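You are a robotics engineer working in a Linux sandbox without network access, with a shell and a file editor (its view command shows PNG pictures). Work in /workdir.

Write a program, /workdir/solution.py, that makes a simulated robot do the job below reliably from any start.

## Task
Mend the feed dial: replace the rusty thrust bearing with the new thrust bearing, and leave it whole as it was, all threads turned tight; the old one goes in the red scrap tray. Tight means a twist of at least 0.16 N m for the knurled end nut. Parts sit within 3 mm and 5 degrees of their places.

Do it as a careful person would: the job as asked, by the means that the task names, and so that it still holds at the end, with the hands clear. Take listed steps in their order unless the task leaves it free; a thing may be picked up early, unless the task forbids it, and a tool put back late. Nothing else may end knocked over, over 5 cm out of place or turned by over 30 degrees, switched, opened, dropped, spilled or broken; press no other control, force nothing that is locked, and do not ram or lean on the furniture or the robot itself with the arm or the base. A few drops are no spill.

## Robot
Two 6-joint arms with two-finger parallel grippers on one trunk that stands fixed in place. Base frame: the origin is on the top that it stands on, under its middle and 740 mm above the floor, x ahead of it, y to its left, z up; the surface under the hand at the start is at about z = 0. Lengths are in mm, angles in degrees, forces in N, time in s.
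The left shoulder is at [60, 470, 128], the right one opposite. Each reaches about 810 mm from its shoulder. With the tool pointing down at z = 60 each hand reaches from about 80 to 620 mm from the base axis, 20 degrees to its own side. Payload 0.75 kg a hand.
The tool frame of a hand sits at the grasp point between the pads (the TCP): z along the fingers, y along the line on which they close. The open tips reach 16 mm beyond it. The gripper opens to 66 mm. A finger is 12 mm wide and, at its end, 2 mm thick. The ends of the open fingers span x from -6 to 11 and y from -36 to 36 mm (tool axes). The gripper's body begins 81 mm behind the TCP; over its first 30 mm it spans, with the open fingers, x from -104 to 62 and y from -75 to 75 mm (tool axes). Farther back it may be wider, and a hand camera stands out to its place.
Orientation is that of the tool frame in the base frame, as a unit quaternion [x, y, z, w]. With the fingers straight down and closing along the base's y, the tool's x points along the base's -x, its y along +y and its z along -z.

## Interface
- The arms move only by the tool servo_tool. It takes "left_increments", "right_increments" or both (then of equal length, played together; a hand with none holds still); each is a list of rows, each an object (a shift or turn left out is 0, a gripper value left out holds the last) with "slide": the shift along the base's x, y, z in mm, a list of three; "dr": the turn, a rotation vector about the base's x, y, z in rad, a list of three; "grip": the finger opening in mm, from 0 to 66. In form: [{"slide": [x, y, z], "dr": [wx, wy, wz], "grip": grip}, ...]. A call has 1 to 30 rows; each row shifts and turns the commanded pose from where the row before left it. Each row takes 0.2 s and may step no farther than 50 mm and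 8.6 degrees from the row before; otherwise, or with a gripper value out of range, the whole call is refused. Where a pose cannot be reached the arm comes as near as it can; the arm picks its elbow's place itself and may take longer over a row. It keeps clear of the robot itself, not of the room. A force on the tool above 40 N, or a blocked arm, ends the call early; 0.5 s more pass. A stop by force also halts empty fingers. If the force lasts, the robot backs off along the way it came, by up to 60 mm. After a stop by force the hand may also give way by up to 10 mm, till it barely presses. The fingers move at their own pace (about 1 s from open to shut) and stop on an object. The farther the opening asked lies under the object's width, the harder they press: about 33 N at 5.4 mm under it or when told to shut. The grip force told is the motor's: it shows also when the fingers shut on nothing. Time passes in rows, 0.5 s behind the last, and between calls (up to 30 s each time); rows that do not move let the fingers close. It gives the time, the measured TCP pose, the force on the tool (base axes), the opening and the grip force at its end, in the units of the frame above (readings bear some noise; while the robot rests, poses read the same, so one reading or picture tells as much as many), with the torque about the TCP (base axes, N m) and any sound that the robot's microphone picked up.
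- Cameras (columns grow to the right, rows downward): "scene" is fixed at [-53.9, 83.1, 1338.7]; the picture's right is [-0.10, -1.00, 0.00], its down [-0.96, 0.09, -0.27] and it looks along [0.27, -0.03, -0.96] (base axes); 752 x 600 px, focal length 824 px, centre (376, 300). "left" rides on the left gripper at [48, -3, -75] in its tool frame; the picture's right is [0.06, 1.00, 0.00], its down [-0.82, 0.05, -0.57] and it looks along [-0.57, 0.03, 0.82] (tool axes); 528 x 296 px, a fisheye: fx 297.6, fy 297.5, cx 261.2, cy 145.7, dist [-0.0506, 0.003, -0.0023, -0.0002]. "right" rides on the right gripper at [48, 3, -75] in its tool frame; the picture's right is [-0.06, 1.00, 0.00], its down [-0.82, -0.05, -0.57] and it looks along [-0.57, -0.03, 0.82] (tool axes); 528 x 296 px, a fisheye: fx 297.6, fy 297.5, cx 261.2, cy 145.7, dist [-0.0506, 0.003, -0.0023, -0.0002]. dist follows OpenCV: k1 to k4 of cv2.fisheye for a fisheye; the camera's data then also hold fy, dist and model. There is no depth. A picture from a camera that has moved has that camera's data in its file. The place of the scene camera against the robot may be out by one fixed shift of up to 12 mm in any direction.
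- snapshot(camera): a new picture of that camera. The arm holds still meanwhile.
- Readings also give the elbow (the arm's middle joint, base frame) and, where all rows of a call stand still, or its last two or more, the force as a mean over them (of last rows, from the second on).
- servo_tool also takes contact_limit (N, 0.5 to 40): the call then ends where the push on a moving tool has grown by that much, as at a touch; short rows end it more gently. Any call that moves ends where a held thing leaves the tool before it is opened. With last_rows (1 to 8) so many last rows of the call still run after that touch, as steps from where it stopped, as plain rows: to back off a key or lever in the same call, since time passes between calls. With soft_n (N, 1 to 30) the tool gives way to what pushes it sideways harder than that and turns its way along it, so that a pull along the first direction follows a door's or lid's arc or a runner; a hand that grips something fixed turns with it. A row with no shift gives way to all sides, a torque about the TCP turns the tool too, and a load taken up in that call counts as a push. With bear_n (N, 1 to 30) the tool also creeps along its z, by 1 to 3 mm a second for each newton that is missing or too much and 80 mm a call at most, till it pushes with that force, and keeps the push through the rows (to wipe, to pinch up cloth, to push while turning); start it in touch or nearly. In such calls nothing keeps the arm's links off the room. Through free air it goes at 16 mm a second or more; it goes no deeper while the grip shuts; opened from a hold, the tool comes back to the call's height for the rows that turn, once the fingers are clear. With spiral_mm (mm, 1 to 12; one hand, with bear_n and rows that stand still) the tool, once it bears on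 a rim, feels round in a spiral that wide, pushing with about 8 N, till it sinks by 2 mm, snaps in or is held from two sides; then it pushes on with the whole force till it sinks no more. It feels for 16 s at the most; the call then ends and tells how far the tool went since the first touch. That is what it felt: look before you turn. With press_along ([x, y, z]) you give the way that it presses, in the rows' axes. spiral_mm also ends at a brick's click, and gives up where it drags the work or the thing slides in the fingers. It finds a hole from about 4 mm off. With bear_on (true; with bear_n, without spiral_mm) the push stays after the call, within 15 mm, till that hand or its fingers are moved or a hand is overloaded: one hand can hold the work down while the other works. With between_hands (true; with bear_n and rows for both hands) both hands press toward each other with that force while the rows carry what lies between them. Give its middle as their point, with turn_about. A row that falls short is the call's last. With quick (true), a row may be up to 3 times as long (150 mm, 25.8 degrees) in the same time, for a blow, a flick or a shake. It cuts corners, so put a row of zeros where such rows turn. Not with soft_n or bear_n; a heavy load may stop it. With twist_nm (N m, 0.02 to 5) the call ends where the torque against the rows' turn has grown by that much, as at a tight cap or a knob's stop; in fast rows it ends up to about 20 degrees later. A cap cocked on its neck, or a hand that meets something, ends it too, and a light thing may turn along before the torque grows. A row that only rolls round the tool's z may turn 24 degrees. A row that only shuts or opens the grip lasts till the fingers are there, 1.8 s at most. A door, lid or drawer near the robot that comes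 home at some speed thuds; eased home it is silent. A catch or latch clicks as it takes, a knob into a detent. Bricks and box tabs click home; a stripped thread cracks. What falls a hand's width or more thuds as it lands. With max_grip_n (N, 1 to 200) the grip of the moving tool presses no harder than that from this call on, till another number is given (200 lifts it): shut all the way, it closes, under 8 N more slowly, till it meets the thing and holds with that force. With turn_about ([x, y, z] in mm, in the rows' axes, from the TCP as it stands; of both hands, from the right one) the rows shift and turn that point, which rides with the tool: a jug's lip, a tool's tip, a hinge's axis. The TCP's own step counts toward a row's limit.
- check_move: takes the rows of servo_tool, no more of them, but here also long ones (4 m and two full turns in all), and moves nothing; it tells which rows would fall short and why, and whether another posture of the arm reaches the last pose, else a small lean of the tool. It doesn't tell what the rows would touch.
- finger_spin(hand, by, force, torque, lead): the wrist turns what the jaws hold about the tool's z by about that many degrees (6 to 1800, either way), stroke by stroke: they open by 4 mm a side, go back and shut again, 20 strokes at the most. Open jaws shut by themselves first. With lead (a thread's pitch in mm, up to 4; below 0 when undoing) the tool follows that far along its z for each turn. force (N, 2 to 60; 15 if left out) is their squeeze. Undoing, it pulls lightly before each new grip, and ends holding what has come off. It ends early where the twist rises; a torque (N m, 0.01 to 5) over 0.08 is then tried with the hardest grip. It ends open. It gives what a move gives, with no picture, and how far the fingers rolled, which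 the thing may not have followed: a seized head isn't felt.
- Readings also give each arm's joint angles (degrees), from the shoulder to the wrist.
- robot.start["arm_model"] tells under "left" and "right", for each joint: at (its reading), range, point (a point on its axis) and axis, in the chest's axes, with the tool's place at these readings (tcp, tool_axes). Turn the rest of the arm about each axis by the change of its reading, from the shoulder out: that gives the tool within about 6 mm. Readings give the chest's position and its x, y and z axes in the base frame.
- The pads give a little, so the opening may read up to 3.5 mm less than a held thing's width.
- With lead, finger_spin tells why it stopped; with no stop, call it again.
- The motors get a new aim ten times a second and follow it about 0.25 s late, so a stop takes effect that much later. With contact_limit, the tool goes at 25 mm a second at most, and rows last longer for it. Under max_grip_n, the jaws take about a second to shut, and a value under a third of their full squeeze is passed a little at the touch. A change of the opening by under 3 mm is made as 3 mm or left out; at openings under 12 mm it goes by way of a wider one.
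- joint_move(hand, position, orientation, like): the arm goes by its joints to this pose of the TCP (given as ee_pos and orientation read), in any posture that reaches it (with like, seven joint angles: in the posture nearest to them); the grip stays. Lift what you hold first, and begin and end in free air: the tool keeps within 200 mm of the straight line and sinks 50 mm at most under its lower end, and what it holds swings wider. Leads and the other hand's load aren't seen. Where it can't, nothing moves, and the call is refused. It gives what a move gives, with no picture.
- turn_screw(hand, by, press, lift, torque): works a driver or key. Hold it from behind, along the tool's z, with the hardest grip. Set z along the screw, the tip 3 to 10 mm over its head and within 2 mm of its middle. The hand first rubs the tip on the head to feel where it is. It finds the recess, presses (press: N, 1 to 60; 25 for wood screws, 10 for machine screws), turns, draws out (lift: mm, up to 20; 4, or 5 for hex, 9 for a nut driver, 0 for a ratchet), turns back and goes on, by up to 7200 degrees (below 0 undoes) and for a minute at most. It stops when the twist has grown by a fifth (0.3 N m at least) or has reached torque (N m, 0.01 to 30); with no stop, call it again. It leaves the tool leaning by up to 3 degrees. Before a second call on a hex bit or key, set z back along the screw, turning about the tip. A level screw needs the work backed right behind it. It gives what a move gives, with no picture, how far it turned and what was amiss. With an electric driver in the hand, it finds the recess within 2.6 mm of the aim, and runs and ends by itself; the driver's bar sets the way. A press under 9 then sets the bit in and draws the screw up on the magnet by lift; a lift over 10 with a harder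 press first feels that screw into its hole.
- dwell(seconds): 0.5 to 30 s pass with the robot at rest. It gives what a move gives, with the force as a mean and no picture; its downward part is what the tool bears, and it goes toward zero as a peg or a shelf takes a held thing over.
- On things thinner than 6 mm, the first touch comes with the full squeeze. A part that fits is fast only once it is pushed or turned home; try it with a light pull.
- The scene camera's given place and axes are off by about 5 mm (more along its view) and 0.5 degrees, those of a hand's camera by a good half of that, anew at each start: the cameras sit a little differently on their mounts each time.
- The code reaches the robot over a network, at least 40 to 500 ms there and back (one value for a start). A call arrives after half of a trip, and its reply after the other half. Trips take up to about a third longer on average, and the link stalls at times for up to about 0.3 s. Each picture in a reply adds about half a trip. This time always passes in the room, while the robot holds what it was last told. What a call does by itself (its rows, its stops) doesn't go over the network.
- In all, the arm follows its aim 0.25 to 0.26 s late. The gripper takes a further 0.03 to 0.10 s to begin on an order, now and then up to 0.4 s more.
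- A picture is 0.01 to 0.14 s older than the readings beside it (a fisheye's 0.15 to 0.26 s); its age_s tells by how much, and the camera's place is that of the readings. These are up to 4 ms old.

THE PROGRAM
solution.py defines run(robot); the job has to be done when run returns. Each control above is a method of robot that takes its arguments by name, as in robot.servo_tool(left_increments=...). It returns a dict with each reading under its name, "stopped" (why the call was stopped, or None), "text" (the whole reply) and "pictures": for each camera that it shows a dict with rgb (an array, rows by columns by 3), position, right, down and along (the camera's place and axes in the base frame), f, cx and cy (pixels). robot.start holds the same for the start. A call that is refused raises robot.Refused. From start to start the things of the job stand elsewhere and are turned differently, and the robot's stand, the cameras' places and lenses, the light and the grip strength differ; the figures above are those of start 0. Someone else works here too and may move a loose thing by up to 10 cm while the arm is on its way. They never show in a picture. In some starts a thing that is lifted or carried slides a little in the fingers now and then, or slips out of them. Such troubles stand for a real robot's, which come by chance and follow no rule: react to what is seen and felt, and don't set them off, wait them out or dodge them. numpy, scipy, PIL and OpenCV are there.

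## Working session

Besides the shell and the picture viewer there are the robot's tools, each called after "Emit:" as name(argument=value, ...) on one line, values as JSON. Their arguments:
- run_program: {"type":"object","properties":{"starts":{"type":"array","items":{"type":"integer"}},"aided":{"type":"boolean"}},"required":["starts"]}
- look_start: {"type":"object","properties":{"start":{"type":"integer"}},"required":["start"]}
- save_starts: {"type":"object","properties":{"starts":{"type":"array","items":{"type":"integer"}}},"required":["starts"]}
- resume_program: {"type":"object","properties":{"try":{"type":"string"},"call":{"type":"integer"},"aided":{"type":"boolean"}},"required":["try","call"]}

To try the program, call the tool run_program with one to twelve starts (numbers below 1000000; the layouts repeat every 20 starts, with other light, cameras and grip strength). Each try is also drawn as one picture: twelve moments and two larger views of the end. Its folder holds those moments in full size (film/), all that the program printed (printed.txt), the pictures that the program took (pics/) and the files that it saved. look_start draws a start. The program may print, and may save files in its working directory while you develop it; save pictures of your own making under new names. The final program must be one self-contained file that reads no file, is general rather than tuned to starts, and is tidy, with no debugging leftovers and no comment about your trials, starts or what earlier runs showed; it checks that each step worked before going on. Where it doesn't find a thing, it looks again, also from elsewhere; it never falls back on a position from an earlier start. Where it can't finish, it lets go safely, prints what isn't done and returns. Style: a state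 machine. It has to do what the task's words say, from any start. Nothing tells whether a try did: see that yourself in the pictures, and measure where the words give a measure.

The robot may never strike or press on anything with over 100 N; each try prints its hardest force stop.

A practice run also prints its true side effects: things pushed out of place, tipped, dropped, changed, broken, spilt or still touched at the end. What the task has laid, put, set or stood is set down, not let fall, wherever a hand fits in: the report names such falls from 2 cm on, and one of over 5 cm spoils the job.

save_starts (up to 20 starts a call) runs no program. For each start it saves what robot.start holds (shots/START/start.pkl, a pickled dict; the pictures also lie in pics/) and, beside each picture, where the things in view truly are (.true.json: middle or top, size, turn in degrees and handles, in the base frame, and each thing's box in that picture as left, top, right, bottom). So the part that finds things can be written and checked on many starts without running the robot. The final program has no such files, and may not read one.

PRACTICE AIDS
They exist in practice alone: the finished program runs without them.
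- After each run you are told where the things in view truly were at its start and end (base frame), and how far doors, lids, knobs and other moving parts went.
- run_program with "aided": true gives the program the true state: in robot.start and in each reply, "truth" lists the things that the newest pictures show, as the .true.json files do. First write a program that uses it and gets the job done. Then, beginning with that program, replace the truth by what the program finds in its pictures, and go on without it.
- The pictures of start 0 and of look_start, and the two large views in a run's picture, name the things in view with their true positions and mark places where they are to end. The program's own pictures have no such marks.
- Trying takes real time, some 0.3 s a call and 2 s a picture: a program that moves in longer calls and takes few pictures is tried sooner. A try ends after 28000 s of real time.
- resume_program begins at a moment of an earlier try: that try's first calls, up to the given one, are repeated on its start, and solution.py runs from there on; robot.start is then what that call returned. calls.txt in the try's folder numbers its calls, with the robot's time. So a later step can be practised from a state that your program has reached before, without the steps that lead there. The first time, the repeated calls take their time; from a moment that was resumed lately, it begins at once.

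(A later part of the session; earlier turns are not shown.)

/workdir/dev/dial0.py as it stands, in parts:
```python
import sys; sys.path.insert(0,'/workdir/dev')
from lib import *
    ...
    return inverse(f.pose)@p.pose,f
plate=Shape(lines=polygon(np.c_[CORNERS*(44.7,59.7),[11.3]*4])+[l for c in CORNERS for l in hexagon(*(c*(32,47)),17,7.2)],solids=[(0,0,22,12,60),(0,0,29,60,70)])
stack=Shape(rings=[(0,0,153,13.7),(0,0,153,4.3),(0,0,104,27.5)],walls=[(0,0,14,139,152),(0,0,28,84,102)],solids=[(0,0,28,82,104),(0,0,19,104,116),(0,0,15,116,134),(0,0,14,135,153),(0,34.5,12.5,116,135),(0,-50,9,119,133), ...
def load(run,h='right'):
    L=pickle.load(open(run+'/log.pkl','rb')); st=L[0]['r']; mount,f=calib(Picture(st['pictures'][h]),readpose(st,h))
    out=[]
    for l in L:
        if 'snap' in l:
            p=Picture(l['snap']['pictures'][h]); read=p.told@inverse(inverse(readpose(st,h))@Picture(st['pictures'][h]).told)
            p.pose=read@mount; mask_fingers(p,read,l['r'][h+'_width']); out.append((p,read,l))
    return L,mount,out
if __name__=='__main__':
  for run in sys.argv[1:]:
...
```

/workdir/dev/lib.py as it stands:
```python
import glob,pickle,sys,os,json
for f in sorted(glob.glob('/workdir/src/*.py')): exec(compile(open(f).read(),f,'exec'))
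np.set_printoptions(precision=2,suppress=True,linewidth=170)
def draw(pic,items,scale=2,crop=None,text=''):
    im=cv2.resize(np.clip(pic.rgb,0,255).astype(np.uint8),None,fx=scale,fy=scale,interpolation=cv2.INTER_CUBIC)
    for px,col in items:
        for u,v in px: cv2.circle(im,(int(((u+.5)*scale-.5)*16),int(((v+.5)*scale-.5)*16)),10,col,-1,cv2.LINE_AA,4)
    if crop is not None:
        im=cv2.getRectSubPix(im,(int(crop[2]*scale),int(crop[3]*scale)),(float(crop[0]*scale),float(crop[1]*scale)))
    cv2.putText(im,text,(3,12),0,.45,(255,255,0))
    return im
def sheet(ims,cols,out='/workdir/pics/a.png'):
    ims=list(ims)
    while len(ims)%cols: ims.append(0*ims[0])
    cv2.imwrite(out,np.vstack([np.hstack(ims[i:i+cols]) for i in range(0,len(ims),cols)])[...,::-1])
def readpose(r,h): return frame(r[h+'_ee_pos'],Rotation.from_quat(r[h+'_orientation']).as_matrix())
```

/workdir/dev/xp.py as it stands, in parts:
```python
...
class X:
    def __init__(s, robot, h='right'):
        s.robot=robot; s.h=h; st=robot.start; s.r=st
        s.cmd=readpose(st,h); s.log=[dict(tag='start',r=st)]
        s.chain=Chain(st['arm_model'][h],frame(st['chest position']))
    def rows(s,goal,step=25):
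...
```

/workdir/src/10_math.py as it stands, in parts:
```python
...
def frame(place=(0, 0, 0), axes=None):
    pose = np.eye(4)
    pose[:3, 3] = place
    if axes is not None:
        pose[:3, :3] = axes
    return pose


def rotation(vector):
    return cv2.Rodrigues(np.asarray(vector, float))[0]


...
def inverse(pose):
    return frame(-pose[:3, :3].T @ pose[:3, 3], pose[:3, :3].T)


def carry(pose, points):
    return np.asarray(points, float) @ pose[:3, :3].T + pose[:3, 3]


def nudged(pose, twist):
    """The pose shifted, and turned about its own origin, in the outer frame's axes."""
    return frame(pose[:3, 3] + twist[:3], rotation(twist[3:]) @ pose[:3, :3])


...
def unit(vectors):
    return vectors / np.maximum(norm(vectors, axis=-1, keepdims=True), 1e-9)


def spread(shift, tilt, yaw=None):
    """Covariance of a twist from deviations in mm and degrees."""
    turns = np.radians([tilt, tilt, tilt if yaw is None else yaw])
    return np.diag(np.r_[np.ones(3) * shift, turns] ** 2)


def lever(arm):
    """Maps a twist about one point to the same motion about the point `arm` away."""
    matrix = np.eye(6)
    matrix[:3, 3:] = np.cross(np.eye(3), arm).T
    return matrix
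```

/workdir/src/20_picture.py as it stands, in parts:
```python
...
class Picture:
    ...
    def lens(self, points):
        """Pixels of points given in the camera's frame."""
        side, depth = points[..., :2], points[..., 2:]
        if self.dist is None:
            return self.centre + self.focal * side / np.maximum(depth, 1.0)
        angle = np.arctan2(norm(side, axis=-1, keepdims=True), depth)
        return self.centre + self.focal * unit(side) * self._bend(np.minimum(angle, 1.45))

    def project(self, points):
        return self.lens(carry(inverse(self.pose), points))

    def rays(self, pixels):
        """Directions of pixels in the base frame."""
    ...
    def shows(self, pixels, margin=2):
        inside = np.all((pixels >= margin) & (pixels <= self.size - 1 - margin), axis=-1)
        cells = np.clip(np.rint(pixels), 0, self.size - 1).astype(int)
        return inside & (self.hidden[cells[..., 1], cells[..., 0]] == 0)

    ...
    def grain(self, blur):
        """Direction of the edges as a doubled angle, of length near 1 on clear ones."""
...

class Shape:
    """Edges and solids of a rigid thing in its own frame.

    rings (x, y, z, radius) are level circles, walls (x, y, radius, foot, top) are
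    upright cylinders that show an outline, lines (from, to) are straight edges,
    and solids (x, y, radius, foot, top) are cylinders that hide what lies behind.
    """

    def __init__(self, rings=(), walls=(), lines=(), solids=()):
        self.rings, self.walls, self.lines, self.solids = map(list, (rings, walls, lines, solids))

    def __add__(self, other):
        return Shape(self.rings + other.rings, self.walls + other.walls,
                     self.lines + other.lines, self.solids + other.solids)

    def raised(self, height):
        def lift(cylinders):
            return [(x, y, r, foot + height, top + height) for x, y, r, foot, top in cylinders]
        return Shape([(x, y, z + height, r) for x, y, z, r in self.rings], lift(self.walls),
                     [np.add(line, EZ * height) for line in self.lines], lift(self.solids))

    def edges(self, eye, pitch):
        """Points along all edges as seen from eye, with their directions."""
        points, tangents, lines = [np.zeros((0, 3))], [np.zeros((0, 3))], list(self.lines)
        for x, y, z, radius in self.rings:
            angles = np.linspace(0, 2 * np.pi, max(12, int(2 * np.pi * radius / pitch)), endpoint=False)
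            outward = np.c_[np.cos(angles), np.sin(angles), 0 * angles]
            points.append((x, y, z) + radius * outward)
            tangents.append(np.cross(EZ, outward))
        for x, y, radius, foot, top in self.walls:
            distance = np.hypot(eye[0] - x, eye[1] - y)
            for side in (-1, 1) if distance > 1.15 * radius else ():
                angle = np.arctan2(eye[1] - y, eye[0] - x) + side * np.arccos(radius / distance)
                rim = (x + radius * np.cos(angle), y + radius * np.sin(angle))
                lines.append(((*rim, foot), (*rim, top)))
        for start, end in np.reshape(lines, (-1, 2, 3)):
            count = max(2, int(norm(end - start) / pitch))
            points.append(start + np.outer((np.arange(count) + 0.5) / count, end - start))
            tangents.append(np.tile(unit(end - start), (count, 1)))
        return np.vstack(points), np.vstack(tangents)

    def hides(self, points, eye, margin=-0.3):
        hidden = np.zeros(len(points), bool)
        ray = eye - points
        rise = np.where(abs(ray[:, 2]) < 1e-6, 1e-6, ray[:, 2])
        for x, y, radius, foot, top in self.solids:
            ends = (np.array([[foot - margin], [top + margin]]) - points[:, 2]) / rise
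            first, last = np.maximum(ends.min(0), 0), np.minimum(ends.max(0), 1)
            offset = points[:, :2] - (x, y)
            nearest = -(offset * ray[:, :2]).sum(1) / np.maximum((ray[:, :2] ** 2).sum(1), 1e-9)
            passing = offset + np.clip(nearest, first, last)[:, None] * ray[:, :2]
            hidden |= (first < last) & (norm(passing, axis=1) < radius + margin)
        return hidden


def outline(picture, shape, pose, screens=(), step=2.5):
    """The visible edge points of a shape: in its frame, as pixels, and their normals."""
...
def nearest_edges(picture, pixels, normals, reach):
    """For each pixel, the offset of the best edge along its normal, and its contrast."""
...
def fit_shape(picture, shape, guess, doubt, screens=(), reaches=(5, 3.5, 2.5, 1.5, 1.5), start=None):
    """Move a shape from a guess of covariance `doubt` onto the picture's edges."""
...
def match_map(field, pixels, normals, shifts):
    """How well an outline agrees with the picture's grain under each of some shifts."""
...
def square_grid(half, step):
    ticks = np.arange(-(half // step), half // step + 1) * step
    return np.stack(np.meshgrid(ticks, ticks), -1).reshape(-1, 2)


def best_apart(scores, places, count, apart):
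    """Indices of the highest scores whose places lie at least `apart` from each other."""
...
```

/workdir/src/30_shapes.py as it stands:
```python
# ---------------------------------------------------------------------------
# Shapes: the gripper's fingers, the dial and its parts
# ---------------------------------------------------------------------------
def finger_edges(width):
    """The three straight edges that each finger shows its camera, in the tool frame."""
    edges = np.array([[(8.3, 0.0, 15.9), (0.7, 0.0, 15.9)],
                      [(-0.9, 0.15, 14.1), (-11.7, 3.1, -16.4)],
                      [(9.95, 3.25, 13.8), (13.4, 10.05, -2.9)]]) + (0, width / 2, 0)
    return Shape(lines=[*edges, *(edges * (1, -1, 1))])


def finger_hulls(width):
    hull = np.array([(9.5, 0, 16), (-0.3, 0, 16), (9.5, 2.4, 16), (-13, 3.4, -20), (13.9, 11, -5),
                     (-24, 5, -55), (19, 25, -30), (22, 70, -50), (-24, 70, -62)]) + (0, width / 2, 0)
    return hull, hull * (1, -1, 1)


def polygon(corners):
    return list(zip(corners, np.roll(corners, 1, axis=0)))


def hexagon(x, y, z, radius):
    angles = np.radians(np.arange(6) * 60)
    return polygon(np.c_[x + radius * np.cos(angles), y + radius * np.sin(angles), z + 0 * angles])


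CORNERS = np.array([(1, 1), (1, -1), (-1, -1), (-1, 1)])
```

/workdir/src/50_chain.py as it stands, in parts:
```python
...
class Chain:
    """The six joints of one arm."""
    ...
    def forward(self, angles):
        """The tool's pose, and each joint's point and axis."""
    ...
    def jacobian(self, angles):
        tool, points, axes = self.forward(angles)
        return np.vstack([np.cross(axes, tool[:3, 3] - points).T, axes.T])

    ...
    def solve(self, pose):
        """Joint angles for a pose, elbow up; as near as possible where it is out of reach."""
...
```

View /workdir/pics/a.png

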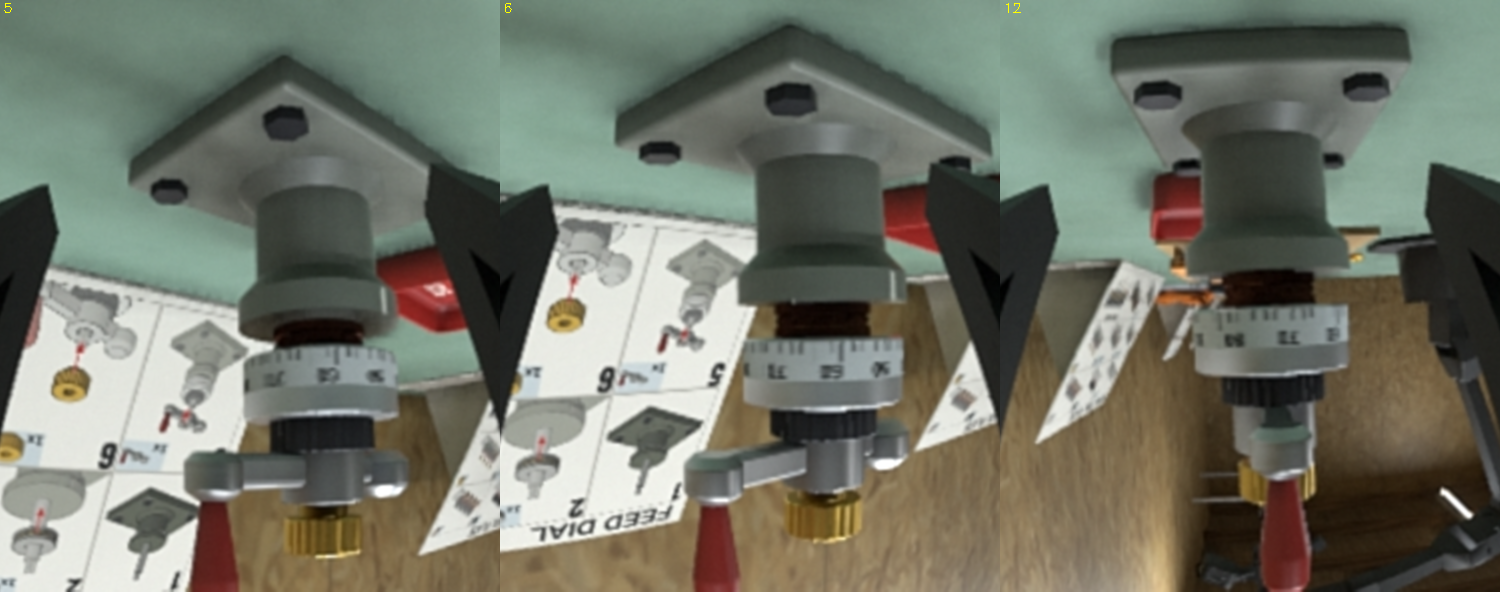

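```bash
cd /workdir; python3 - <<'EOF'
s=open('src/20_picture.py').read()
a=s.index('class Shape:'); b=s.index('    def hides(')
s=s[:a]+'''class Shape:
    """Edges and solids of a rigid thing in its own frame.

    rings (x, y, z, radius) are level circles; walls (x, y, radius, foot, top) are
    upright cylinders that show an outline; lines (from, to, facing) are straight
    edges, seen only from the side they face, or from all sides if that is zero;
    solids (x, y, radius, foot, top) are cylinders that hide what lies behind them.
    """

    def __init__(self, rings=(), walls=(), lines=(), solids=()):
        self.rings, self.walls, self.lines, self.solids = map(list, (rings, walls, lines, solids))

    def __add__(self, other):
        return Shape(self.rings + other.rings, self.walls + other.walls,
                     self.lines + other.lines, self.solids + other.solids)

    def raised(self, height):
        def lift(cylinders):
            return [(x, y, r, foot + height, top + height) for x, y, r, foot, top in cylinders]
        return Shape([(x, y, z + height, r) for x, y, z, r in self.rings], lift(self.walls),
                     [np.add(line, np.outer((1, 1, 0), EZ * height)) for line in self.lines],
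                     lift(self.solids))

    def edges(self, eye, pitch):
        """Points along all edges as seen from eye, with their directions."""
        points, tangents = [np.zeros((0, 3))], [np.zeros((0, 3))]
        lines = [(start, end) for start, end, facing in self.lines if np.dot(eye - start, facing) >= 0]
'''+s[s.index('        for x, y, z, radius in self.rings:'):]
open('src/20_picture.py','w').write(s)
s=open('src/30_shapes.py').read()
s=s.replace("return Shape(lines=[*edges, *(edges * (1, -1, 1))])","return Shape(lines=[(*edge, np.zeros(3)) for edge in (*edges, *(edges * (1, -1, 1)))])")
a=s.index('def polygon')
s=s[:a]+'''def polygon(corners, height, facing=0):
    """A level, convex outline; its sides show from without (1), within (-1) or anywhere (0)."""
    corners = np.c_[corners, np.full(len(corners), height)]
    lines = []
    for start, end in zip(corners, np.roll(corners, 1, axis=0)):
        outward = np.cross(end - start, EZ)
        lines.append((start, end, facing * outward * np.sign(outward @ (start - corners.mean(0)))))
    return lines


CORNERS = np.array([(1, 1), (1, -1), (-1, -1), (-1, 1)])
HEXAGON = np.c_[np.cos(np.arange(6) * np.pi / 3), np.sin(np.arange(6) * np.pi / 3)]
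'''
open('src/30_shapes.py','w').write(s)
s=open('dev/dial0.py').read()
a=s.index('plate=Shape'); b=s.index('def load')
s=s[:a]+s[b:s.index("if __name__")]
open('dev/dial0.py','w').write(s)
EOF
cat > dev/ba.py <<'EOF'
import sys; sys.path.insert(0,'/workdir/dev')
from dial0 import *
G=dict(pa=(44.7,1),pb=(59.7,1),pz=(11.5,1),fa=(45,1),fb=(60,1),bx=(32,1),by=(47,1),bR=(7.2,1),bR0=(7.2,1),bz=(17,1),col=(22,1),fl=(29.7,1),fltop=(29.7,1),
 dr=(28,.05),drtop=(27.5,1),dz=(104,.3),drfoot=(28,1),rr=(18.7,1),rfoot=(18.7,1),rtop=(18.5,1),hub=(15,1),hubtop=(14.5,1),hz=(135,.5),nr=(13.8,1),ntop=(13.7,1),nz=(153,.02),nh=(4.3,1),nfoot=(13.8,1),nfz=(140,1),
 wy=(34.5,1),wr=(8,1),wz=(135,1),wR=(12.5,1),hy=(-50,1),hr=(7.7,1),htop=(4,1),hb=(9.5,1),nfa=(44.7,1),nfb=(59.7,1),nfz2=(11.3,1))
def build(g):
    plate=Shape(lines=polygon(CORNERS*(g['pa'],g['pb']),g['pz'],-1)+polygon(CORNERS*(g['nfa'],g['nfb']),g['nfz2'],1)+polygon(CORNERS*(g['fa'],g['fb']),0,1)+[l for c in CORNERS for l in polygon(c*(g['bx'],g['by'])+HEXAGON*g['bR'],g['bz'],-1)+polygon(c*(g['bx'],g['by'])+HEXAGON*g['bR0'],12,1)],
      walls=[(0,0,g['col'],22,54),(0,0,g['fl'],63,69)],rings=[(0,0,70,g['fltop'])],solids=[(0,0,21.5,12,62),(0,0,29.3,62,70)])
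    stack=Shape(rings=[(0,0,g['nz'],g['ntop']),(0,0,g['nz'],g['nh']),(0,0,g['nfz'],g['nfoot']),(0,0,g['dz'],g['drtop']),(0,0,82,g['drfoot']),(0,0,104,g['rfoot']),(0,0,116,g['rtop']),(0,0,g['hz'],g['hubtop']),(0,g['wy'],g['wz'],g['wr']),(0,g['hy'],170,g['htop'])],
      walls=[(0,0,g['nr'],141,152),(0,0,g['dr'],84,102),(0,0,g['rr'],105,115),(0,0,g['hub'],117,134),(0,g['wy'],g['wR'],123,130),(0,g['hy'],g['hr'],154,164),(0,g['hy'],g['hb'],121,128)],
      solids=[(0,0,17,70,82),(0,0,27.3,82,103.5),(0,0,18.2,104,116),(0,0,14.3,116,134.5),(0,0,9,135,140),(0,0,13.3,140,153),(0,34.5,12,120,131),(0,34.5,9,131,134.5),(0,-50,9,119,131),(0,-50,5.5,131,148),(0,-50,7.3,148,168)]+[(0,y,5.5,120,131) for y in range(-42,25,5)])
    return plate,stack
def track(run,g,show=False):
    plate,stack=build(g); L,mount,V=load(run); dial=frame(L[0]['dial']); ch=Chain(L[0]['r']['arm_model']['right'],frame((0,0,128)))
    P=np.diag(np.r_[np.radians([1,2,2,3,3,3]),5,5,5]**2); th=np.zeros(9); out=[]
    for k,(p,read,l) in enumerate(V):
        q=np.radians(l['r']['right_joint angles'])[JOINTS]; H=np.c_[ch.jacobian(q),np.eye(6)[:,:3]]
        tool=nudged(read,H@th); p.pose=tool@mount; Lv=lever(dial[:3,3]-tool[:3,3]); N=spread(1.5,.7); D=Lv@(H@P@H.T+N)@Lv.T
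        _,px,n=outline(p,plate+stack,dial); best=None
        if len(px)<30: continue
        S=square_grid(50 if k==0 else 12,2); sc=match_map(p.grain(2),px,n,S)
        for j in best_apart(sc,S,4,4):
            c=p.project(dial[:3,3]+EZ*60); a,b=p.rays([c,c+S[j]]); e=p.pose[:3,3]; st=frame(e,rotation(np.cross(a,b)))@frame(-e)@dial
            for rc in ((8,6,4,3,2,1.5,1.5),(4,3,2,1.5,1.5)):
                f=fit_shape(p,plate+stack,dial,D,(),rc,st)
                if best is None or f.share>best.share: best=f
        true=dial@inverse(best.pose)@tool; I=Lv.T@best.information@Lv; R=np.linalg.inv(I+1e-6*np.eye(6))+N
        if best.share>.5:
            K=P@H.T@np.linalg.inv(H@P@H.T+R); th=th+K@gap(true,tool); P=P-K@H@P
            p.pose=true@mount; out.append(dict(p=p,dial=dial,read=read,q=q,mount=mount,l=l,run=run,k=k,share=best.share))
        if show: print(k,'%.2f'%best.share,best.count,gap(true,tool)*[1,1,1,57,57,57])
    return out
def adjust(views,G,build,g,iters=((2.5,),(2,),(1.5,),(1.5,),(1.5,))):
    names=list(G); g0=np.array([G[n][0] for n in names]); sg=np.array([G[n][1] for n in names])
    for reach in iters:
        A=np.diag(1/sg**2); b=(g0-np.array([g[n] for n in names]))/sg**2; sh=[]
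        mk=lambda g,v:(lambda x:x if isinstance(x,Shape) else x[0]+x[1])(build(g,v) if 'kind' in v else build(g))
        for v in views:
            p,dial=v['p'],v['dial']; shape=mk(g,v); f=fit_shape(p,shape,dial,spread(3,2,2 if 'kind' not in v else 1),v.get('screens',()),reach*2); sh.append(f.share)
            p.pose=dial@inverse(f.pose)@p.pose; v['info']=f.information; v['share']=f.share
            eye=carry(inverse(dial),p.pose[:3,3]); pitch=2.5*max(norm(eye)-40,80)/p.focal[0]; pts,tg=shape.edges(eye,pitch)
            px=p.project(carry(dial,pts)); ok=~shape.hides(pts,eye)&p.shows(px); pts,tg,px=pts[ok],tg[ok],px[ok]
            n=unit(p.project(carry(dial,pts+.1*tg))-px)[:,::-1]*(1,-1); o,c=nearest_edges(p,px,n,reach[0]); w=c**2/(c**2+25)*(c>2.5)/(1+(o/(.4*reach[0]))**2)**2
            Jp=np.stack([((p.project(carry(nudged(dial,e),pts))-px)*n).sum(1)/e.sum() for e in np.diag([.01]*3+[1e-4]*3)],1); Jg=np.zeros((len(pts),len(names)))
            for j,nm in enumerate(names):
                p2,_=mk({**g,nm:g[nm]+1e-4},v).edges(eye,pitch)
                if len(p2)==len(ok): Jg[:,j]=((p.project(carry(dial,p2[ok]))-px)*n).sum(1)/1e-4
            W=Jp.T*w; M=np.linalg.inv(W@Jp+np.linalg.inv(spread(3,2))); Jr=Jg-Jp@(M@(W@Jg)); A+=.3*Jg.T@(w[:,None]*Jr); b+=.3*Jr.T@(w*o)
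        d=np.linalg.solve(A,b); g={n:g[n]+1.3*x for n,x in zip(names,d)}; print('share %.3f step %.2f'%(np.mean(sh),abs(d).max()))
    print({n:round(float(x),2) for n,x in g.items()}); return g
if __name__=='__main__':
    g={k:v[0] for k,v in G.items()}
    views=track('runs/005_start4',g,True)+track('runs/005_start2',g)
    sub=[v for v in views if v['k']<37]
    g=adjust(sub,G,build,g)
    views=track('runs/005_start4',g)+track('runs/005_start2',g); sub=[v for v in views if v['k']<37]
    g=adjust(sub,G,build,g,((1.5,),)*4)
    pickle.dump(g,open('dev/g.pkl','wb'))
    pl,st=build(g); sheet([draw(v['p'],[(outline(v['p'],pl+st,v['dial'])[1],(255,0,255))],2,(270,148,230,296),str(v['k'])) for v in views if v['k'] in (2,5,12) and v['run'][-1]=='4'],3)
EOF
time python3 dev/ba.py | tail -59
```

```text
0 0.74 623 [ 5.54 -7.56 -1.86 -1.07  3.17  2.23]
1 0.74 643 [-0.66 -0.26  1.16  0.47  0.24 -0.05]
2 0.75 626 [-0.9   1.91  1.06 -0.41  0.4  -0.11]
3 0.66 620 [-0.68  1.39  1.7  -0.45  0.48  0.21]
4 0.76 761 [-1.39 -1.21  0.14 -0.04  0.14  0.15]
5 0.68 830 [-0.46 -1.94 -0.1  -0.14  0.12  0.07]
6 0.61 912 [ 1.88 -0.17  0.    0.56 -0.86 -0.02]
7 0.75 782 [-0.75 -0.13 -0.42  0.07 -0.06  0.15]
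8 0.79 572 [-0.28  1.1   0.76 -0.02  0.32  0.06]
9 0.76 600 [-0.65  0.91  0.34  0.02  0.22 -0.07]
10 0.72 626 [ 0.28  1.02  1.22 -0.32  0.29  0.19]
11 0.67 812 [-0.32 -0.48  1.85 -0.4   0.14  0.11]
12 0.67 805 [ 0.18 -1.2   1.27 -0.31 -0.03  0.32]
13 0.70 659 [-0.2   0.66  1.16 -0.36  0.19  0.22]
14 0.73 636 [-1.37  0.77  0.64 -0.08 -0.4   0.22]
15 0.71 588 [-1.14  0.86  0.79 -0.54 -0.13  0.54]
16 0.82 475 [-0.96 -0.18  0.75 -0.03 -0.73 -0.13]
17 0.71 402 [ 0.69  0.65  0.6  -0.48  0.15  0.11]
18 0.76 302 [ 0.31  2.33 -2.09 -0.36 -0.41  0.05]
19 0.78 482 [-1.03 -0.36  0.82 -0.02 -0.64 -0.15]
20 0.85 526 [ 0.21  0.14 -0.5   0.01 -0.03 -0.06]
21 0.85 428 [ 0.18  0.58  0.2  -0.43 -0.11 -0.13]
22 0.87 340 [ 0.37  0.25 -1.26 -0.35 -0.27 -0.13]
23 0.83 503 [ 0.91  0.63 -0.32 -0.06  0.06  0.01]
24 0.74 584 [-0.36 -0.68  0.06 -0.03 -0.22 -0.05]
25 0.75 446 [-0.19  0.2  -0.28 -0.14  0.03 -0.22]
26 0.76 355 [-0.26 -1.16 -1.    0.22  0.02 -0.13]
27 0.74 550 [-0.27 -0.12 -0.12 -0.04 -0.15 -0.03]
28 0.75 479 [-0.46  1.5  -1.35 -0.13  0.1   0.15]
29 0.66 467 [ 0.97  0.5  -1.53  0.13  0.07  0.05]
30 0.69 435 [ 1.41 -1.15 -1.11  0.67 -0.23  0.28]
31 0.66 357 [ 0.75 -1.98 -1.    0.4  -0.28 -0.21]
32 0.70 337 [-0.67 -2.7  -0.86  0.13 -0.37 -0.17]
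33 0.72 531 [-0.43 -2.42 -0.14  0.11 -0.21  0.21]
34 0.61 628 [ 0.65  0.87  0.79 -0.22  0.16  0.06]
35 0.62 639 [ 0.14  0.88 -0.86  0.19 -0.31 -0.33]
36 0.64 628 [ 0.43 -0.16  0.14  0.52  0.06  0.07]
37 0.63 642 [-0.27  1.68 -0.38 -0.27 -0.42 -0.49]
38 0.64 627 [-0.17  1.03 -0.86  0.22 -0.28 -0.25]
39 0.65 620 [-0.08  0.77 -1.01  0.25 -0.35 -0.23]
40 0.67 628 [-0.22  1.33 -0.52 -0.19 -0.32 -0.41]
41 0.63 626 [-0.31  0.59 -0.4   0.3  -0.28 -0.34]
42 0.66 642 [-0.21  1.09 -0.25 -0.18 -0.38 -0.32]
43 0.63 645 [-0.04  0.77 -0.8   0.21 -0.33 -0.27]
44 0.64 627 [-0.06  0.89 -0.86  0.19 -0.3  -0.23]
45 0.64 626 [-0.17  0.98 -0.63  0.11 -0.27 -0.34]
46 0.63 627 [ 0.16  0.75 -0.8   0.2  -0.24 -0.25]
share 0.725 step 0.57
share 0.755 step 0.18
share 0.755 step 0.14
share 0.756 step 0.13
share 0.757 step 0.10
{'pa': 44.63, 'pb': 60.58, 'pz': 11.88, 'fa': 45.24, 'fb': 60.04, 'bx': 32.32, 'by': 47.43, 'bR': 7.53, 'bR0': 6.99, 'bz': 17.72, 'col': 22.81, 'fl': 30.09, 'fltop': 30.29, 'dr': 28.0, 'drtop': 28.0, 'dz': 103.95, 'drfoot': 28.37, 'rr': 18.94, 'rfoot': 18.56, 'rtop': 18.75, 'hub': 15.17, 'hubtop': 14.72, 'hz': 134.92, 'nr': 14.07, 'ntop': 13.65, 'nz': 153.0, 'nh': 4.34, 'nfoot': 13.73, 'nfz': 140.21, 'wy': 35.3, 'wr': 8.1, 'wz': 134.58, 'wR': 12.18, 'hy': -50.53, 'hr': 7.27, 'htop': 4.1, 'hb': 9.07, 'nfa': 44.27, 'nfb': 59.02, 'nfz2': 10.3}
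share 0.763 step 0.10
share 0.762 step 0.08
share 0.763 step 0.06
share 0.764 step 0.05
{'pa': 44.64, 'pb': 60.74, 'pz': 11.67, 'fa': 45.4, 'fb': 60.3, 'bx': 32.36, 'by': 47.48, 'bR': 7.58, 'bR0': 7.11, 'bz': 17.53, 'col': 22.85, 'fl': 30.14, 'fltop': 30.34, 'dr': 28.0, 'drtop': 28.0, 'dz': 103.92, 'drfoot': 28.4, 'rr': 18.95, 'rfoot': 18.57, 'rtop': 18.75, 'hub': 15.17, 'hubtop': 14.75, 'hz': 134.93, 'nr': 14.07, 'ntop': 13.59, 'nz': 153.0, 'nh': 4.34, 'nfoot': 13.77, 'nfz': 140.23, 'wy': 35.3, 'wr': 8.1, 'wz': 134.55, 'wR': 12.2, 'hy': -50.53, 'hr': 7.28, 'htop': 4.14, 'hb': 9.1, 'nfa': 44.19, 'nfb': 58.99, 'nfz2': 9.92}
real	2m39.330s
user	3m4.828s
sys	0m0.868s
```

View /workdir/pics/a.png

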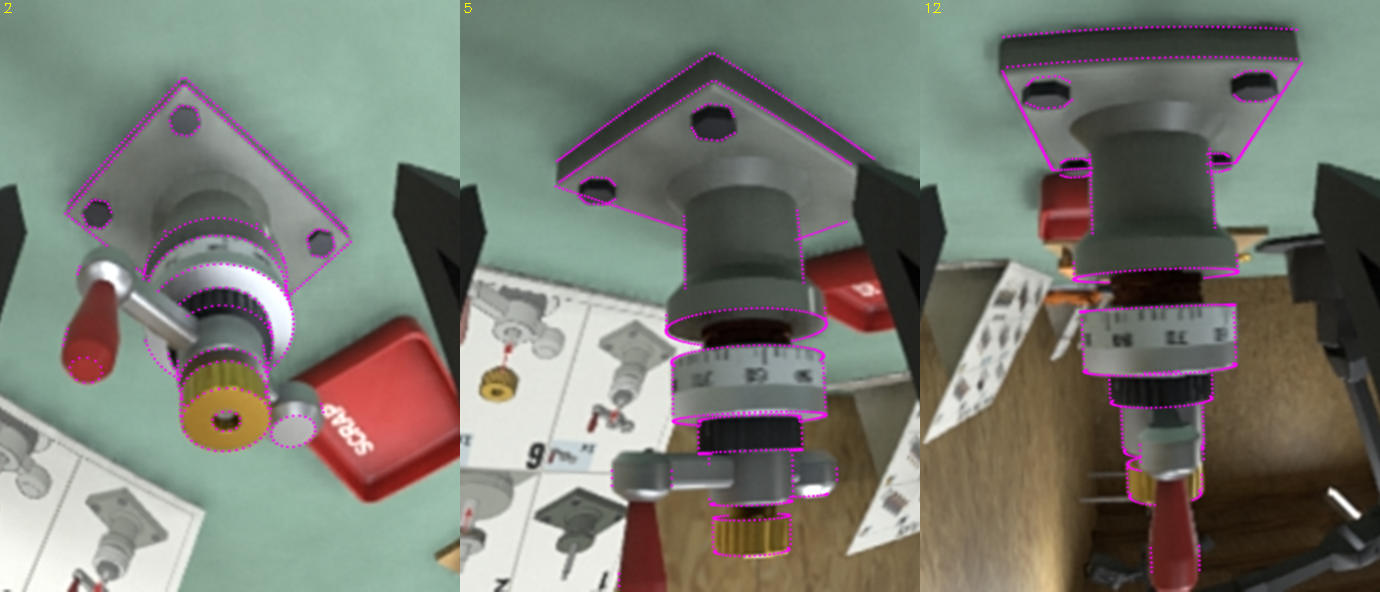

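```bash
cd /workdir; cat > dev/cal1.py <<'EOF'
import sys; sys.path.insert(0,'/workdir/dev')
from ba import *
g=pickle.load(open('dev/g.pkl','rb')); pl,st=build(g); out={}
for run in ('runs/005_start4','runs/005_start2'):
    rows=[]; L=pickle.load(open(run+'/log.pkl','rb'))
    for v in track(run,g):
        p=v['p']; f=fit_shape(p,pl+st,v['dial'],spread(5,3),(),(2,1.5,1.5,1.5,1.5)); true=v['dial']@inverse(f.pose)@p.pose@inverse(v['mount'])
        Lv=lever(v['dial'][:3,3]-true[:3,3]); rows.append(dict(true=true,read=v['read'],I=Lv.T@f.information@Lv,r=v['l']['r'],cmd=v['l']['cmd'],k=v['k'],mount=v['mount'],dial=v['dial']))
    out[run]=(L[0]['r']['arm_model']['right'],rows)
pickle.dump(out,open('dev/cal.pkl','wb'))
EOF
cat > dev/cal2.py <<'EOF'
import sys; sys.path.insert(0,'/workdir/dev')
from lib import *
out=pickle.load(open('dev/cal.pkl','rb'))
def feats(ch,v,use):
    q=ch.solve(v['read']); T,P,A=ch.forward(q); J=ch.jacobian(q); cols=[];sd=[];nm=[]
    def add(name,M,s): 
        if name in use:
            M=np.reshape(M,(6,-1)); cols.append(M); sd.extend(np.ones(M.shape[1])*s); nm.extend([name]*M.shape[1])
    r=np.radians(1)
    add('off',J*r,3); add('base',np.eye(6)[:,:3],5); add('basetilt',lever(T[:3,3]-P[0])[:,3:5]*r,1)
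    cs=[((P[1]+P[2])/2,1.0,1),((P[2]+P[4])/2,1.0,2),(P[4]+60*T[:3,2]-15*T[:3,0],1.0,5)]
    tau=np.array([sum(m*9.81e-3*np.dot(A[j],np.cross(c-P[j],-EZ)) for c,m,k in cs if k>=j) for j in range(6)])
    add('flex',(J*tau*r)[:,1:5],1)
    cam=v['read']@v['mount']; R=v['read'][:3,:3]
    add('tool',np.r_[R,0*R],1); add('toolrot',np.r_[0*R,R*r],.5)
    add('scale',np.r_[(cam[:3,3]-v['dial'][:3,3]-EZ*150)*.01,0,0,0],1)
    qc=ch.solve(v['cmd']); tq=J.T@np.r_[np.array(v['r']['right_force']),np.array(v['r']['right_wrist_torque'])*1000]/1000
    add('lag',J*(qc-q),1); add('tq',J*tq*r,1)
    add('gain',J*(q-[1,.5,1,0,1.6,0])*r,1)
    add('ecc',np.c_[J*np.sin(q),J*np.cos(q)]*r,1)
    return np.hstack(cols),np.array(sd),nm
if __name__=='__main__':
  for use in [s.split() for s in sys.argv[1:]]:
    print('==',use)
    for run,(m,rows) in out.items():
        ch=Chain(m,frame((0,0,128))); F=[feats(ch,v,use) for v in rows]; A=np.diag(1/F[0][1]**2); b=0
        Ws=[np.linalg.inv(np.linalg.inv(v['I']+1e-6*np.eye(6))+spread(.3,.1)) for v in rows]; Y=[gap(v['true'],v['read']) for v in rows]
        for (H,_,_),W,y in zip(F,Ws,Y): A=A+H.T@W@H; b=b+H.T@W@y
        th=np.linalg.solve(A,b); E=np.array([y-H@th for (H,_,_),y in zip(F,Y)]); chi=np.mean([e@W@e for e,W in zip(E,Ws)]); E[:,3:]*=57.3
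        print(run[-1],'chi %.1f'%chi,'rms',E.std(0),'h',E[-12:].std(0)); nm=np.array(F[0][2]); print('    ',*[f'{u}{th[nm==u]}' for u in use])
        if os.environ.get('V'):
            for v,e in zip(rows,E): print(v['k'],e)
EOF
python3 dev/cal1.py; python3 dev/cal2.py "off base" "off base flex" "off base flex tool toolrot scale" "off base flex tool toolrot scale lag" "off base flex tool toolrot scale tq" "off base flex tool toolrot scale gain" "off base flex tool toolrot scale ecc"
```

```text
== ['off', 'base']
4 chi 15.4 rms [0.79 0.8  1.15 0.17 0.33 0.18] h [0.2  0.07 0.2  0.01 0.04 0.05]
     off[-0.85 -0.19  0.7   2.36  1.69 -3.05] base[ 8.26 -1.01  2.99]
2 chi 13.0 rms [0.72 0.67 1.13 0.17 0.26 0.22] h [0.11 0.18 0.1  0.03 0.02 0.03]
     off[-0.73  0.24 -0.19  2.6  -1.06  0.67] base[-5.01 -3.6   2.86]
== ['off', 'base', 'flex']
4 chi 13.4 rms [0.8  0.84 1.07 0.19 0.3  0.18] h [0.2  0.08 0.2  0.01 0.04 0.05]
     off[-0.84  0.37  0.79  2.36  1.77 -3.04] base[ 7.44 -2.24  3.19] flex[-0.04 -0.1  -0.73 -0.44]
2 chi 11.1 rms [0.77 0.69 0.97 0.21 0.26 0.21] h [0.11 0.18 0.1  0.03 0.02 0.03]
     off[-0.75  0.59  0.33  2.62 -0.86  0.65] base[-5.82 -4.38  2.18] flex[-0.02 -0.21 -0.08  0.05]
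== ['off', 'base', 'flex', 'tool', 'toolrot', 'scale']
4 chi 9.3 rms [0.71 0.64 0.9  0.19 0.27 0.17] h [0.19 0.06 0.17 0.01 0.04 0.05]
     off[-0.74 -0.05  0.39  2.32  1.96 -2.86] base[ 8.66 -1.41  0.32] flex[-0.01  0.01 -0.65 -0.36] tool[-1.38  0.06 -0.39] toolrot[-0.07 -0.12 -0.08] scale[1.23]
2 chi 6.3 rms [0.63 0.53 0.77 0.15 0.25 0.17] h [0.09 0.15 0.1  0.02 0.02 0.03]
     off[-0.58 -0.12 -0.31  2.52 -0.55  0.83] base[-3.95 -3.65 -1.99] flex[ 0.03 -0.05  0.    0.06] tool[-1.53  0.18 -0.59] toolrot[-0.15 -0.04  0.02] scale[1.29]
== ['off', 'base', 'flex', 'tool', 'toolrot', 'scale', 'lag']
4 chi 8.9 rms [0.71 0.65 0.89 0.18 0.26 0.16] h [0.19 0.09 0.25 0.03 0.04 0.05]
     off[-0.73 -0.08  0.47  2.28  1.95 -2.88] base[ 8.55 -1.27  1.04] flex[-0.01  0.02 -0.59 -0.37] tool[-1.6   0.28 -0.09] toolrot[-0.15 -0.16 -0.08] scale[1.22] lag[-0.05  0.02 -0.01  0.03  0.07  0.04]
2 chi 6.3 rms [0.63 0.53 0.77 0.15 0.25 0.16] h [0.1  0.16 0.1  0.03 0.02 0.03]
     off[-0.57 -0.14 -0.34  2.52 -0.55  0.85] base[-3.84 -3.67 -2.02] flex[ 0.03 -0.04  0.    0.06] tool[-1.55  0.2  -0.61] toolrot[-0.15 -0.05  0.02] scale[1.3] lag[-0.01  0.01  0.    0.01 -0.01 -0.01]
== ['off', 'base', 'flex', 'tool', 'toolrot', 'scale', 'tq']
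4 chi 9.2 rms [0.71 0.64 0.89 0.18 0.27 0.17] h [0.19 0.06 0.14 0.01 0.04 0.04]
     off[-0.74 -0.02  0.29  2.32  1.95 -2.86] base[ 8.63 -1.41  0.41] flex[-0.01  0.03 -0.6  -0.35] tool[-1.39  0.05 -0.41] toolrot[-0.07 -0.13 -0.08] scale[1.21] tq[ 0.01 -0.01 -0.01 -0.02  0.01 -0.23]
2 chi 6.2 rms [0.62 0.53 0.76 0.15 0.25 0.16] h [0.09 0.15 0.11 0.03 0.02 0.02]
     off[-0.58 -0.07 -0.45  2.52 -0.58  0.83] base[-3.9  -3.65 -1.81] flex[ 0.02 -0.01  0.07  0.03] tool[-1.54  0.18 -0.61] toolrot[-0.15 -0.05  0.02] scale[1.26] tq[-0.02 -0.02  0.01 -0.03 -0.01 -0.36]
== ['off', 'base', 'flex', 'tool', 'toolrot', 'scale', 'gain']
4 chi 8.7 rms [0.69 0.64 0.92 0.18 0.26 0.15] h [0.19 0.06 0.17 0.01 0.04 0.05]
     off[-0.72  0.13  0.73  2.3   1.81 -2.85] base[ 8.95 -0.86  0.88] flex[-0.05 -0.   -0.79 -0.32] tool[-1.3   0.04 -0.09] toolrot[-0.08 -0.07 -0.08] scale[0.92] gain[ 0.34  0.37 -0.04 -0.06 -0.26 -0.  ]
2 chi 6.0 rms [0.59 0.55 0.78 0.15 0.24 0.15] h [0.09 0.15 0.1  0.02 0.02 0.03]
     off[-0.51  0.1   0.39  2.5  -0.78  0.84] base[-2.47 -2.14 -2.27] flex[-0.04 -0.04 -0.5  -0.33] tool[-1.52  0.12 -0.7 ] toolrot[-0.16  0.04  0.02] scale[1.49] gain[ 0.27  0.43 -0.32 -0.19 -0.35  0.04]
== ['off', 'base', 'flex', 'tool', 'toolrot', 'scale', 'ecc']
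4 chi 7.7 rms [0.74 0.64 0.9  0.16 0.25 0.16] h [0.2  0.06 0.17 0.01 0.04 0.05]
     off[-1.3  -0.23  1.18  2.37  2.29 -2.89] base[ 9.38 -0.29  1.92] flex[-0.02  0.03 -0.84 -0.32] tool[-1.53  0.02  0.85] toolrot[-0.13 -0.05 -0.08] scale[1.34] ecc[ 0.65 -0.01 -0.42 -0.05 -0.63  0.03  0.13 -0.07  0.28 -0.13  0.11  0.15]
2 chi 5.9 rms [0.58 0.54 0.77 0.15 0.24 0.15] h [0.09 0.14 0.1  0.02 0.02 0.03]
     off[-0.14  0.48  0.08  2.27 -0.57  0.91] base[-2.7  -2.72 -2.84] flex[ 0.02 -0.12 -0.31 -0.09] tool[-1.58  0.15 -1.01] toolrot[-0.16  0.02  0.03] scale[1.33] ecc[-0.05 -0.03  0.3  -0.03 -0.08  0.07 -0.53 -0.93  0.18  0.24  0.23 -0.06]
```

```bash
cd /workdir; cat > dev/ba2.py <<'EOF'
import sys; sys.path.insert(0,'/workdir/dev')
from ba import *
from cal2 import feats
import copy
def joint(runs,G,mk,g,use,iters=5,lens_sd=(1,1,1,.01),kmax=99):
    """runs: list of dict(chain,views[read,p,mount,dial,...]); one solve for geometry, lens, mount and joint model"""
    names=list(G); nG=len(names); g0=np.array([G[n][0] for n in names]); sg=np.array([G[n][1] for n in names])
    for R in runs:
        for v in R['views']: v['H'],sd,nm=feats(R['chain'],dict(v,r=v['l']['r'],cmd=v['l']['cmd']),use); v['f0']=(v['p'].focal.copy(),v['p'].centre.copy(),list(v['p'].dist)); v.setdefault('jit',np.zeros(6))
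        R['sd']=np.r_[sd,2,2,2,np.radians([.3]*3),lens_sd]; R['nm']=nm; nt=len(sd); R['x']=np.zeros(nt+10)
    nR=nt+10
    def setlens(v,x):
        p=v['p']; f,c,d=v['f0']; p.focal=f*(1+x[0]/100); p.centre=c+x[1:3]; p.dist=[d[0]+x[3],*d[1:]]
    for it in range(iters):
        A=np.diag(np.r_[1/sg**2,np.concatenate([1/R['sd']**2 for R in runs])]); b=np.r_[(g0-[g[n] for n in names])/sg**2,np.concatenate([-R['x']/R['sd']**2 for R in runs])]; sh=[]; jit=[]
        for i,R in enumerate(runs):
            x=R['x']
            for v in R['views']:
                p,dial=v['p'],v['dial']; setlens(v,x[-4:]); shape=mk(g,v)
                f=fit_shape(p,shape,dial,spread(1,.5),(),(1.5,)); sh.append(f.share); p.pose=dial@inverse(f.pose)@p.pose
                tool=nudged(v['read'],v['H']@x[:nt]); cam=tool@nudged(v['mount'],x[nt:nt+6]); d0=gap(p.pose,cam)
                eye=carry(inverse(dial),p.pose[:3,3]); pitch=2.5*max(norm(eye)-40,80)/p.focal[0]; pts,tg=shape.edges(eye,pitch)
                W=carry(dial,pts); px=p.project(W); ok=~shape.hides(pts,eye)&p.shows(px); pts,tg,px,W=pts[ok],tg[ok],px[ok],W[ok]
                n=unit(p.project(carry(dial,pts+.1*tg))-px)[:,::-1]*(1,-1); o,c=nearest_edges(p,px,n,1.5); w=.3*c**2/(c**2+25)*(c>2.5)/(1+(o/.6)**2)**2
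                dn=lambda q:((q-px)*n).sum(1)
                Jc=np.stack([dn(p.lens(carry(inverse(nudged(p.pose,e)),W)))/e.sum() for e in np.diag([.01]*3+[1e-4]*3)],1); J=np.zeros((len(pts),len(b)))
                for j,nmj in enumerate(names):
                    p2,_=mk({**g,nmj:g[nmj]+1e-4},v).edges(eye,pitch)
                    if len(p2)==len(ok): J[:,j]=dn(p.project(carry(dial,p2[ok])))/1e-4
                o0=nG+i*nR; Lv=lever(cam[:3,3]-tool[:3,3]); J[:,o0:o0+nt]=Jc@Lv@v['H']; J[:,o0+nt:o0+nt+6]=Jc@np.kron(np.eye(2),tool[:3,:3])
                for j in range(4): setlens(v,x[-4:]+1e-4*np.eye(4)[j]); J[:,o0+nt+6+j]=dn(p.project(W))/1e-4
                setlens(v,x[-4:]); r=o+Jc@d0; Jj=Jc@Lv; M=np.linalg.inv(Jj.T@(w[:,None]*Jj)+np.linalg.inv(spread(.25,.06))); B=Jj.T*w
                Jr=J-Jj@(M@(B@J)); A+=J.T@(w[:,None]*Jr); b+=Jr.T@(w*r); jit.append(M@(B@r)); v['jit']=jit[-1]
        d=np.linalg.solve(A,b); g={n:g[n]+x for n,x in zip(names,d)}
        for i,R in enumerate(runs): R['x']=R['x']+d[nG+i*nR:nG+(i+1)*nR]
        print('share %.3f'%np.mean(sh),'jit',np.std(jit,0)*[1,1,1,57,57,57])
    print({n:round(float(x),2) for n,x in g.items()})
    for R in runs:
        x=R['x']; nm=np.array(R['nm']); print(*[f'{u}{x[:nt][nm==u]}' for u in use],'mount',x[nt:nt+3],np.degrees(x[nt+3:nt+6]),'lens',x[-4:-1],round(x[-1],4))
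        m=R['views'][0]['mount']; print('  tip moves by',carry(nudged(m,x[nt:nt+6])@inverse(m),[5,0,16])-[5,0,16])
    return g
if __name__=='__main__':
    g=pickle.load(open('dev/g.pkl','rb')); out=pickle.load(open('dev/cal.pkl','rb')); runs=[]
    for run,(m,rows) in out.items():
        L,mount,V=load(run); views=[]
        for v in rows:
            if v['k']>36: continue
            p,read,l=V[v['k']]; p.pose=v['true']@mount; views.append(dict(v,p=p,l=l))
        runs.append(dict(chain=Chain(m,frame((0,0,128))),views=views))
    G['dr']=(28,1)
    g=joint(runs,G,lambda g,v:(lambda a:a[0]+a[1])(build(g)),g,'off base flex'.split(),6)
    pickle.dump(g,open('dev/g2.pkl','wb'))
EOF
time python3 dev/ba2.py
```

```text
share 0.765 jit [3.56 4.08 2.99 0.71 0.4  0.49]
share 0.749 jit [0.16 0.18 0.19 0.02 0.04 0.02]
share 0.750 jit [0.15 0.15 0.16 0.02 0.04 0.02]
share 0.755 jit [0.15 0.14 0.15 0.02 0.04 0.02]
share 0.754 jit [0.15 0.14 0.15 0.02 0.04 0.02]
share 0.754 jit [0.15 0.14 0.15 0.02 0.04 0.02]
{'pa': 44.23, 'pb': 60.19, 'pz': 12.33, 'fa': 44.56, 'fb': 58.91, 'bx': 32.05, 'by': 46.93, 'bR': 7.51, 'bR0': 6.58, 'bz': 18.29, 'col': 22.6, 'fl': 29.72, 'fltop': 29.8, 'dr': 27.66, 'drtop': 27.67, 'dz': 103.89, 'drfoot': 27.89, 'rr': 18.74, 'rfoot': 18.26, 'rtop': 18.51, 'hub': 15.01, 'hubtop': 14.52, 'hz': 134.73, 'nr': 13.92, 'ntop': 13.33, 'nz': 152.98, 'nh': 4.31, 'nfoot': 13.52, 'nfz': 139.95, 'wy': 34.88, 'wr': 8.01, 'wz': 134.36, 'wR': 12.04, 'hy': -50.0, 'hr': 7.12, 'htop': 3.98, 'hb': 8.98, 'nfa': 43.91, 'nfb': 58.25, 'nfz2': 10.84}
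off[-0.75  0.11  0.53  2.38  2.14 -2.91] base[ 8.56 -2.03 -2.26] flex[-0.01 -0.09 -0.78 -0.31] mount [-1.53 -0.19 -1.83] [ 0.04 -0.    0.04] lens [-0.16 -1.08 -0.07] -0.0017
  tip moves by [-1.53 -0.29 -1.83]
off[-0.62  0.14 -0.29  2.53 -0.45  0.75] base[-4.58 -3.89 -3.22] flex[ 0.02 -0.11 -0.22 -0.08] mount [-1.45 -0.09 -1.81] [-0.06  0.06  0.13] lens [ 0.05 -0.78 -0.02] -0.0045
  tip moves by [-1.35 -0.09 -1.76]
real	1m4.174s
user	1m49.325s
sys	0m0.469s
```

```bash
cd /workdir; cat > dev/t1.py <<'EOF'
import sys; sys.path.insert(0,'/workdir/dev')
from ba import *
g=pickle.load(open('dev/g2.pkl','rb')); out=pickle.load(open('dev/cal.pkl','rb'))
g.update(pa=44,pb=59,pz=13,nfa=44,nfb=59,nfz2=13,fa=44,fb=59)
pl,st=build(g); ims=[]
for run,ks in (('runs/005_start4',(1,9,5)),('runs/005_start2',(0,4))):
    L,mount,V=load(run)
    for v in out[run][1]:
        if v['k'] in ks:
            p=V[v['k']][0]; p.pose=v['true']@mount; sh=Shape(lines=pl.lines[12:],solids=pl.solids)+st
            f=fit_shape(p,sh,v['dial'],spread(3,2),(),(2,1.5,1.5)); px=outline(p,pl+st,f.pose,step=4)[1]; c=p.project(carry(f.pose,[-15,-15 if v['k'] in(5,4) else 0,12]))
            ims.append(draw(p,[(px,(255,0,255))],4,(c[0],c[1],190,110),str(v['k'])))
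sheet(ims[:4],2)
EOF
python3 dev/t1.py
```

```text
(no output)
```

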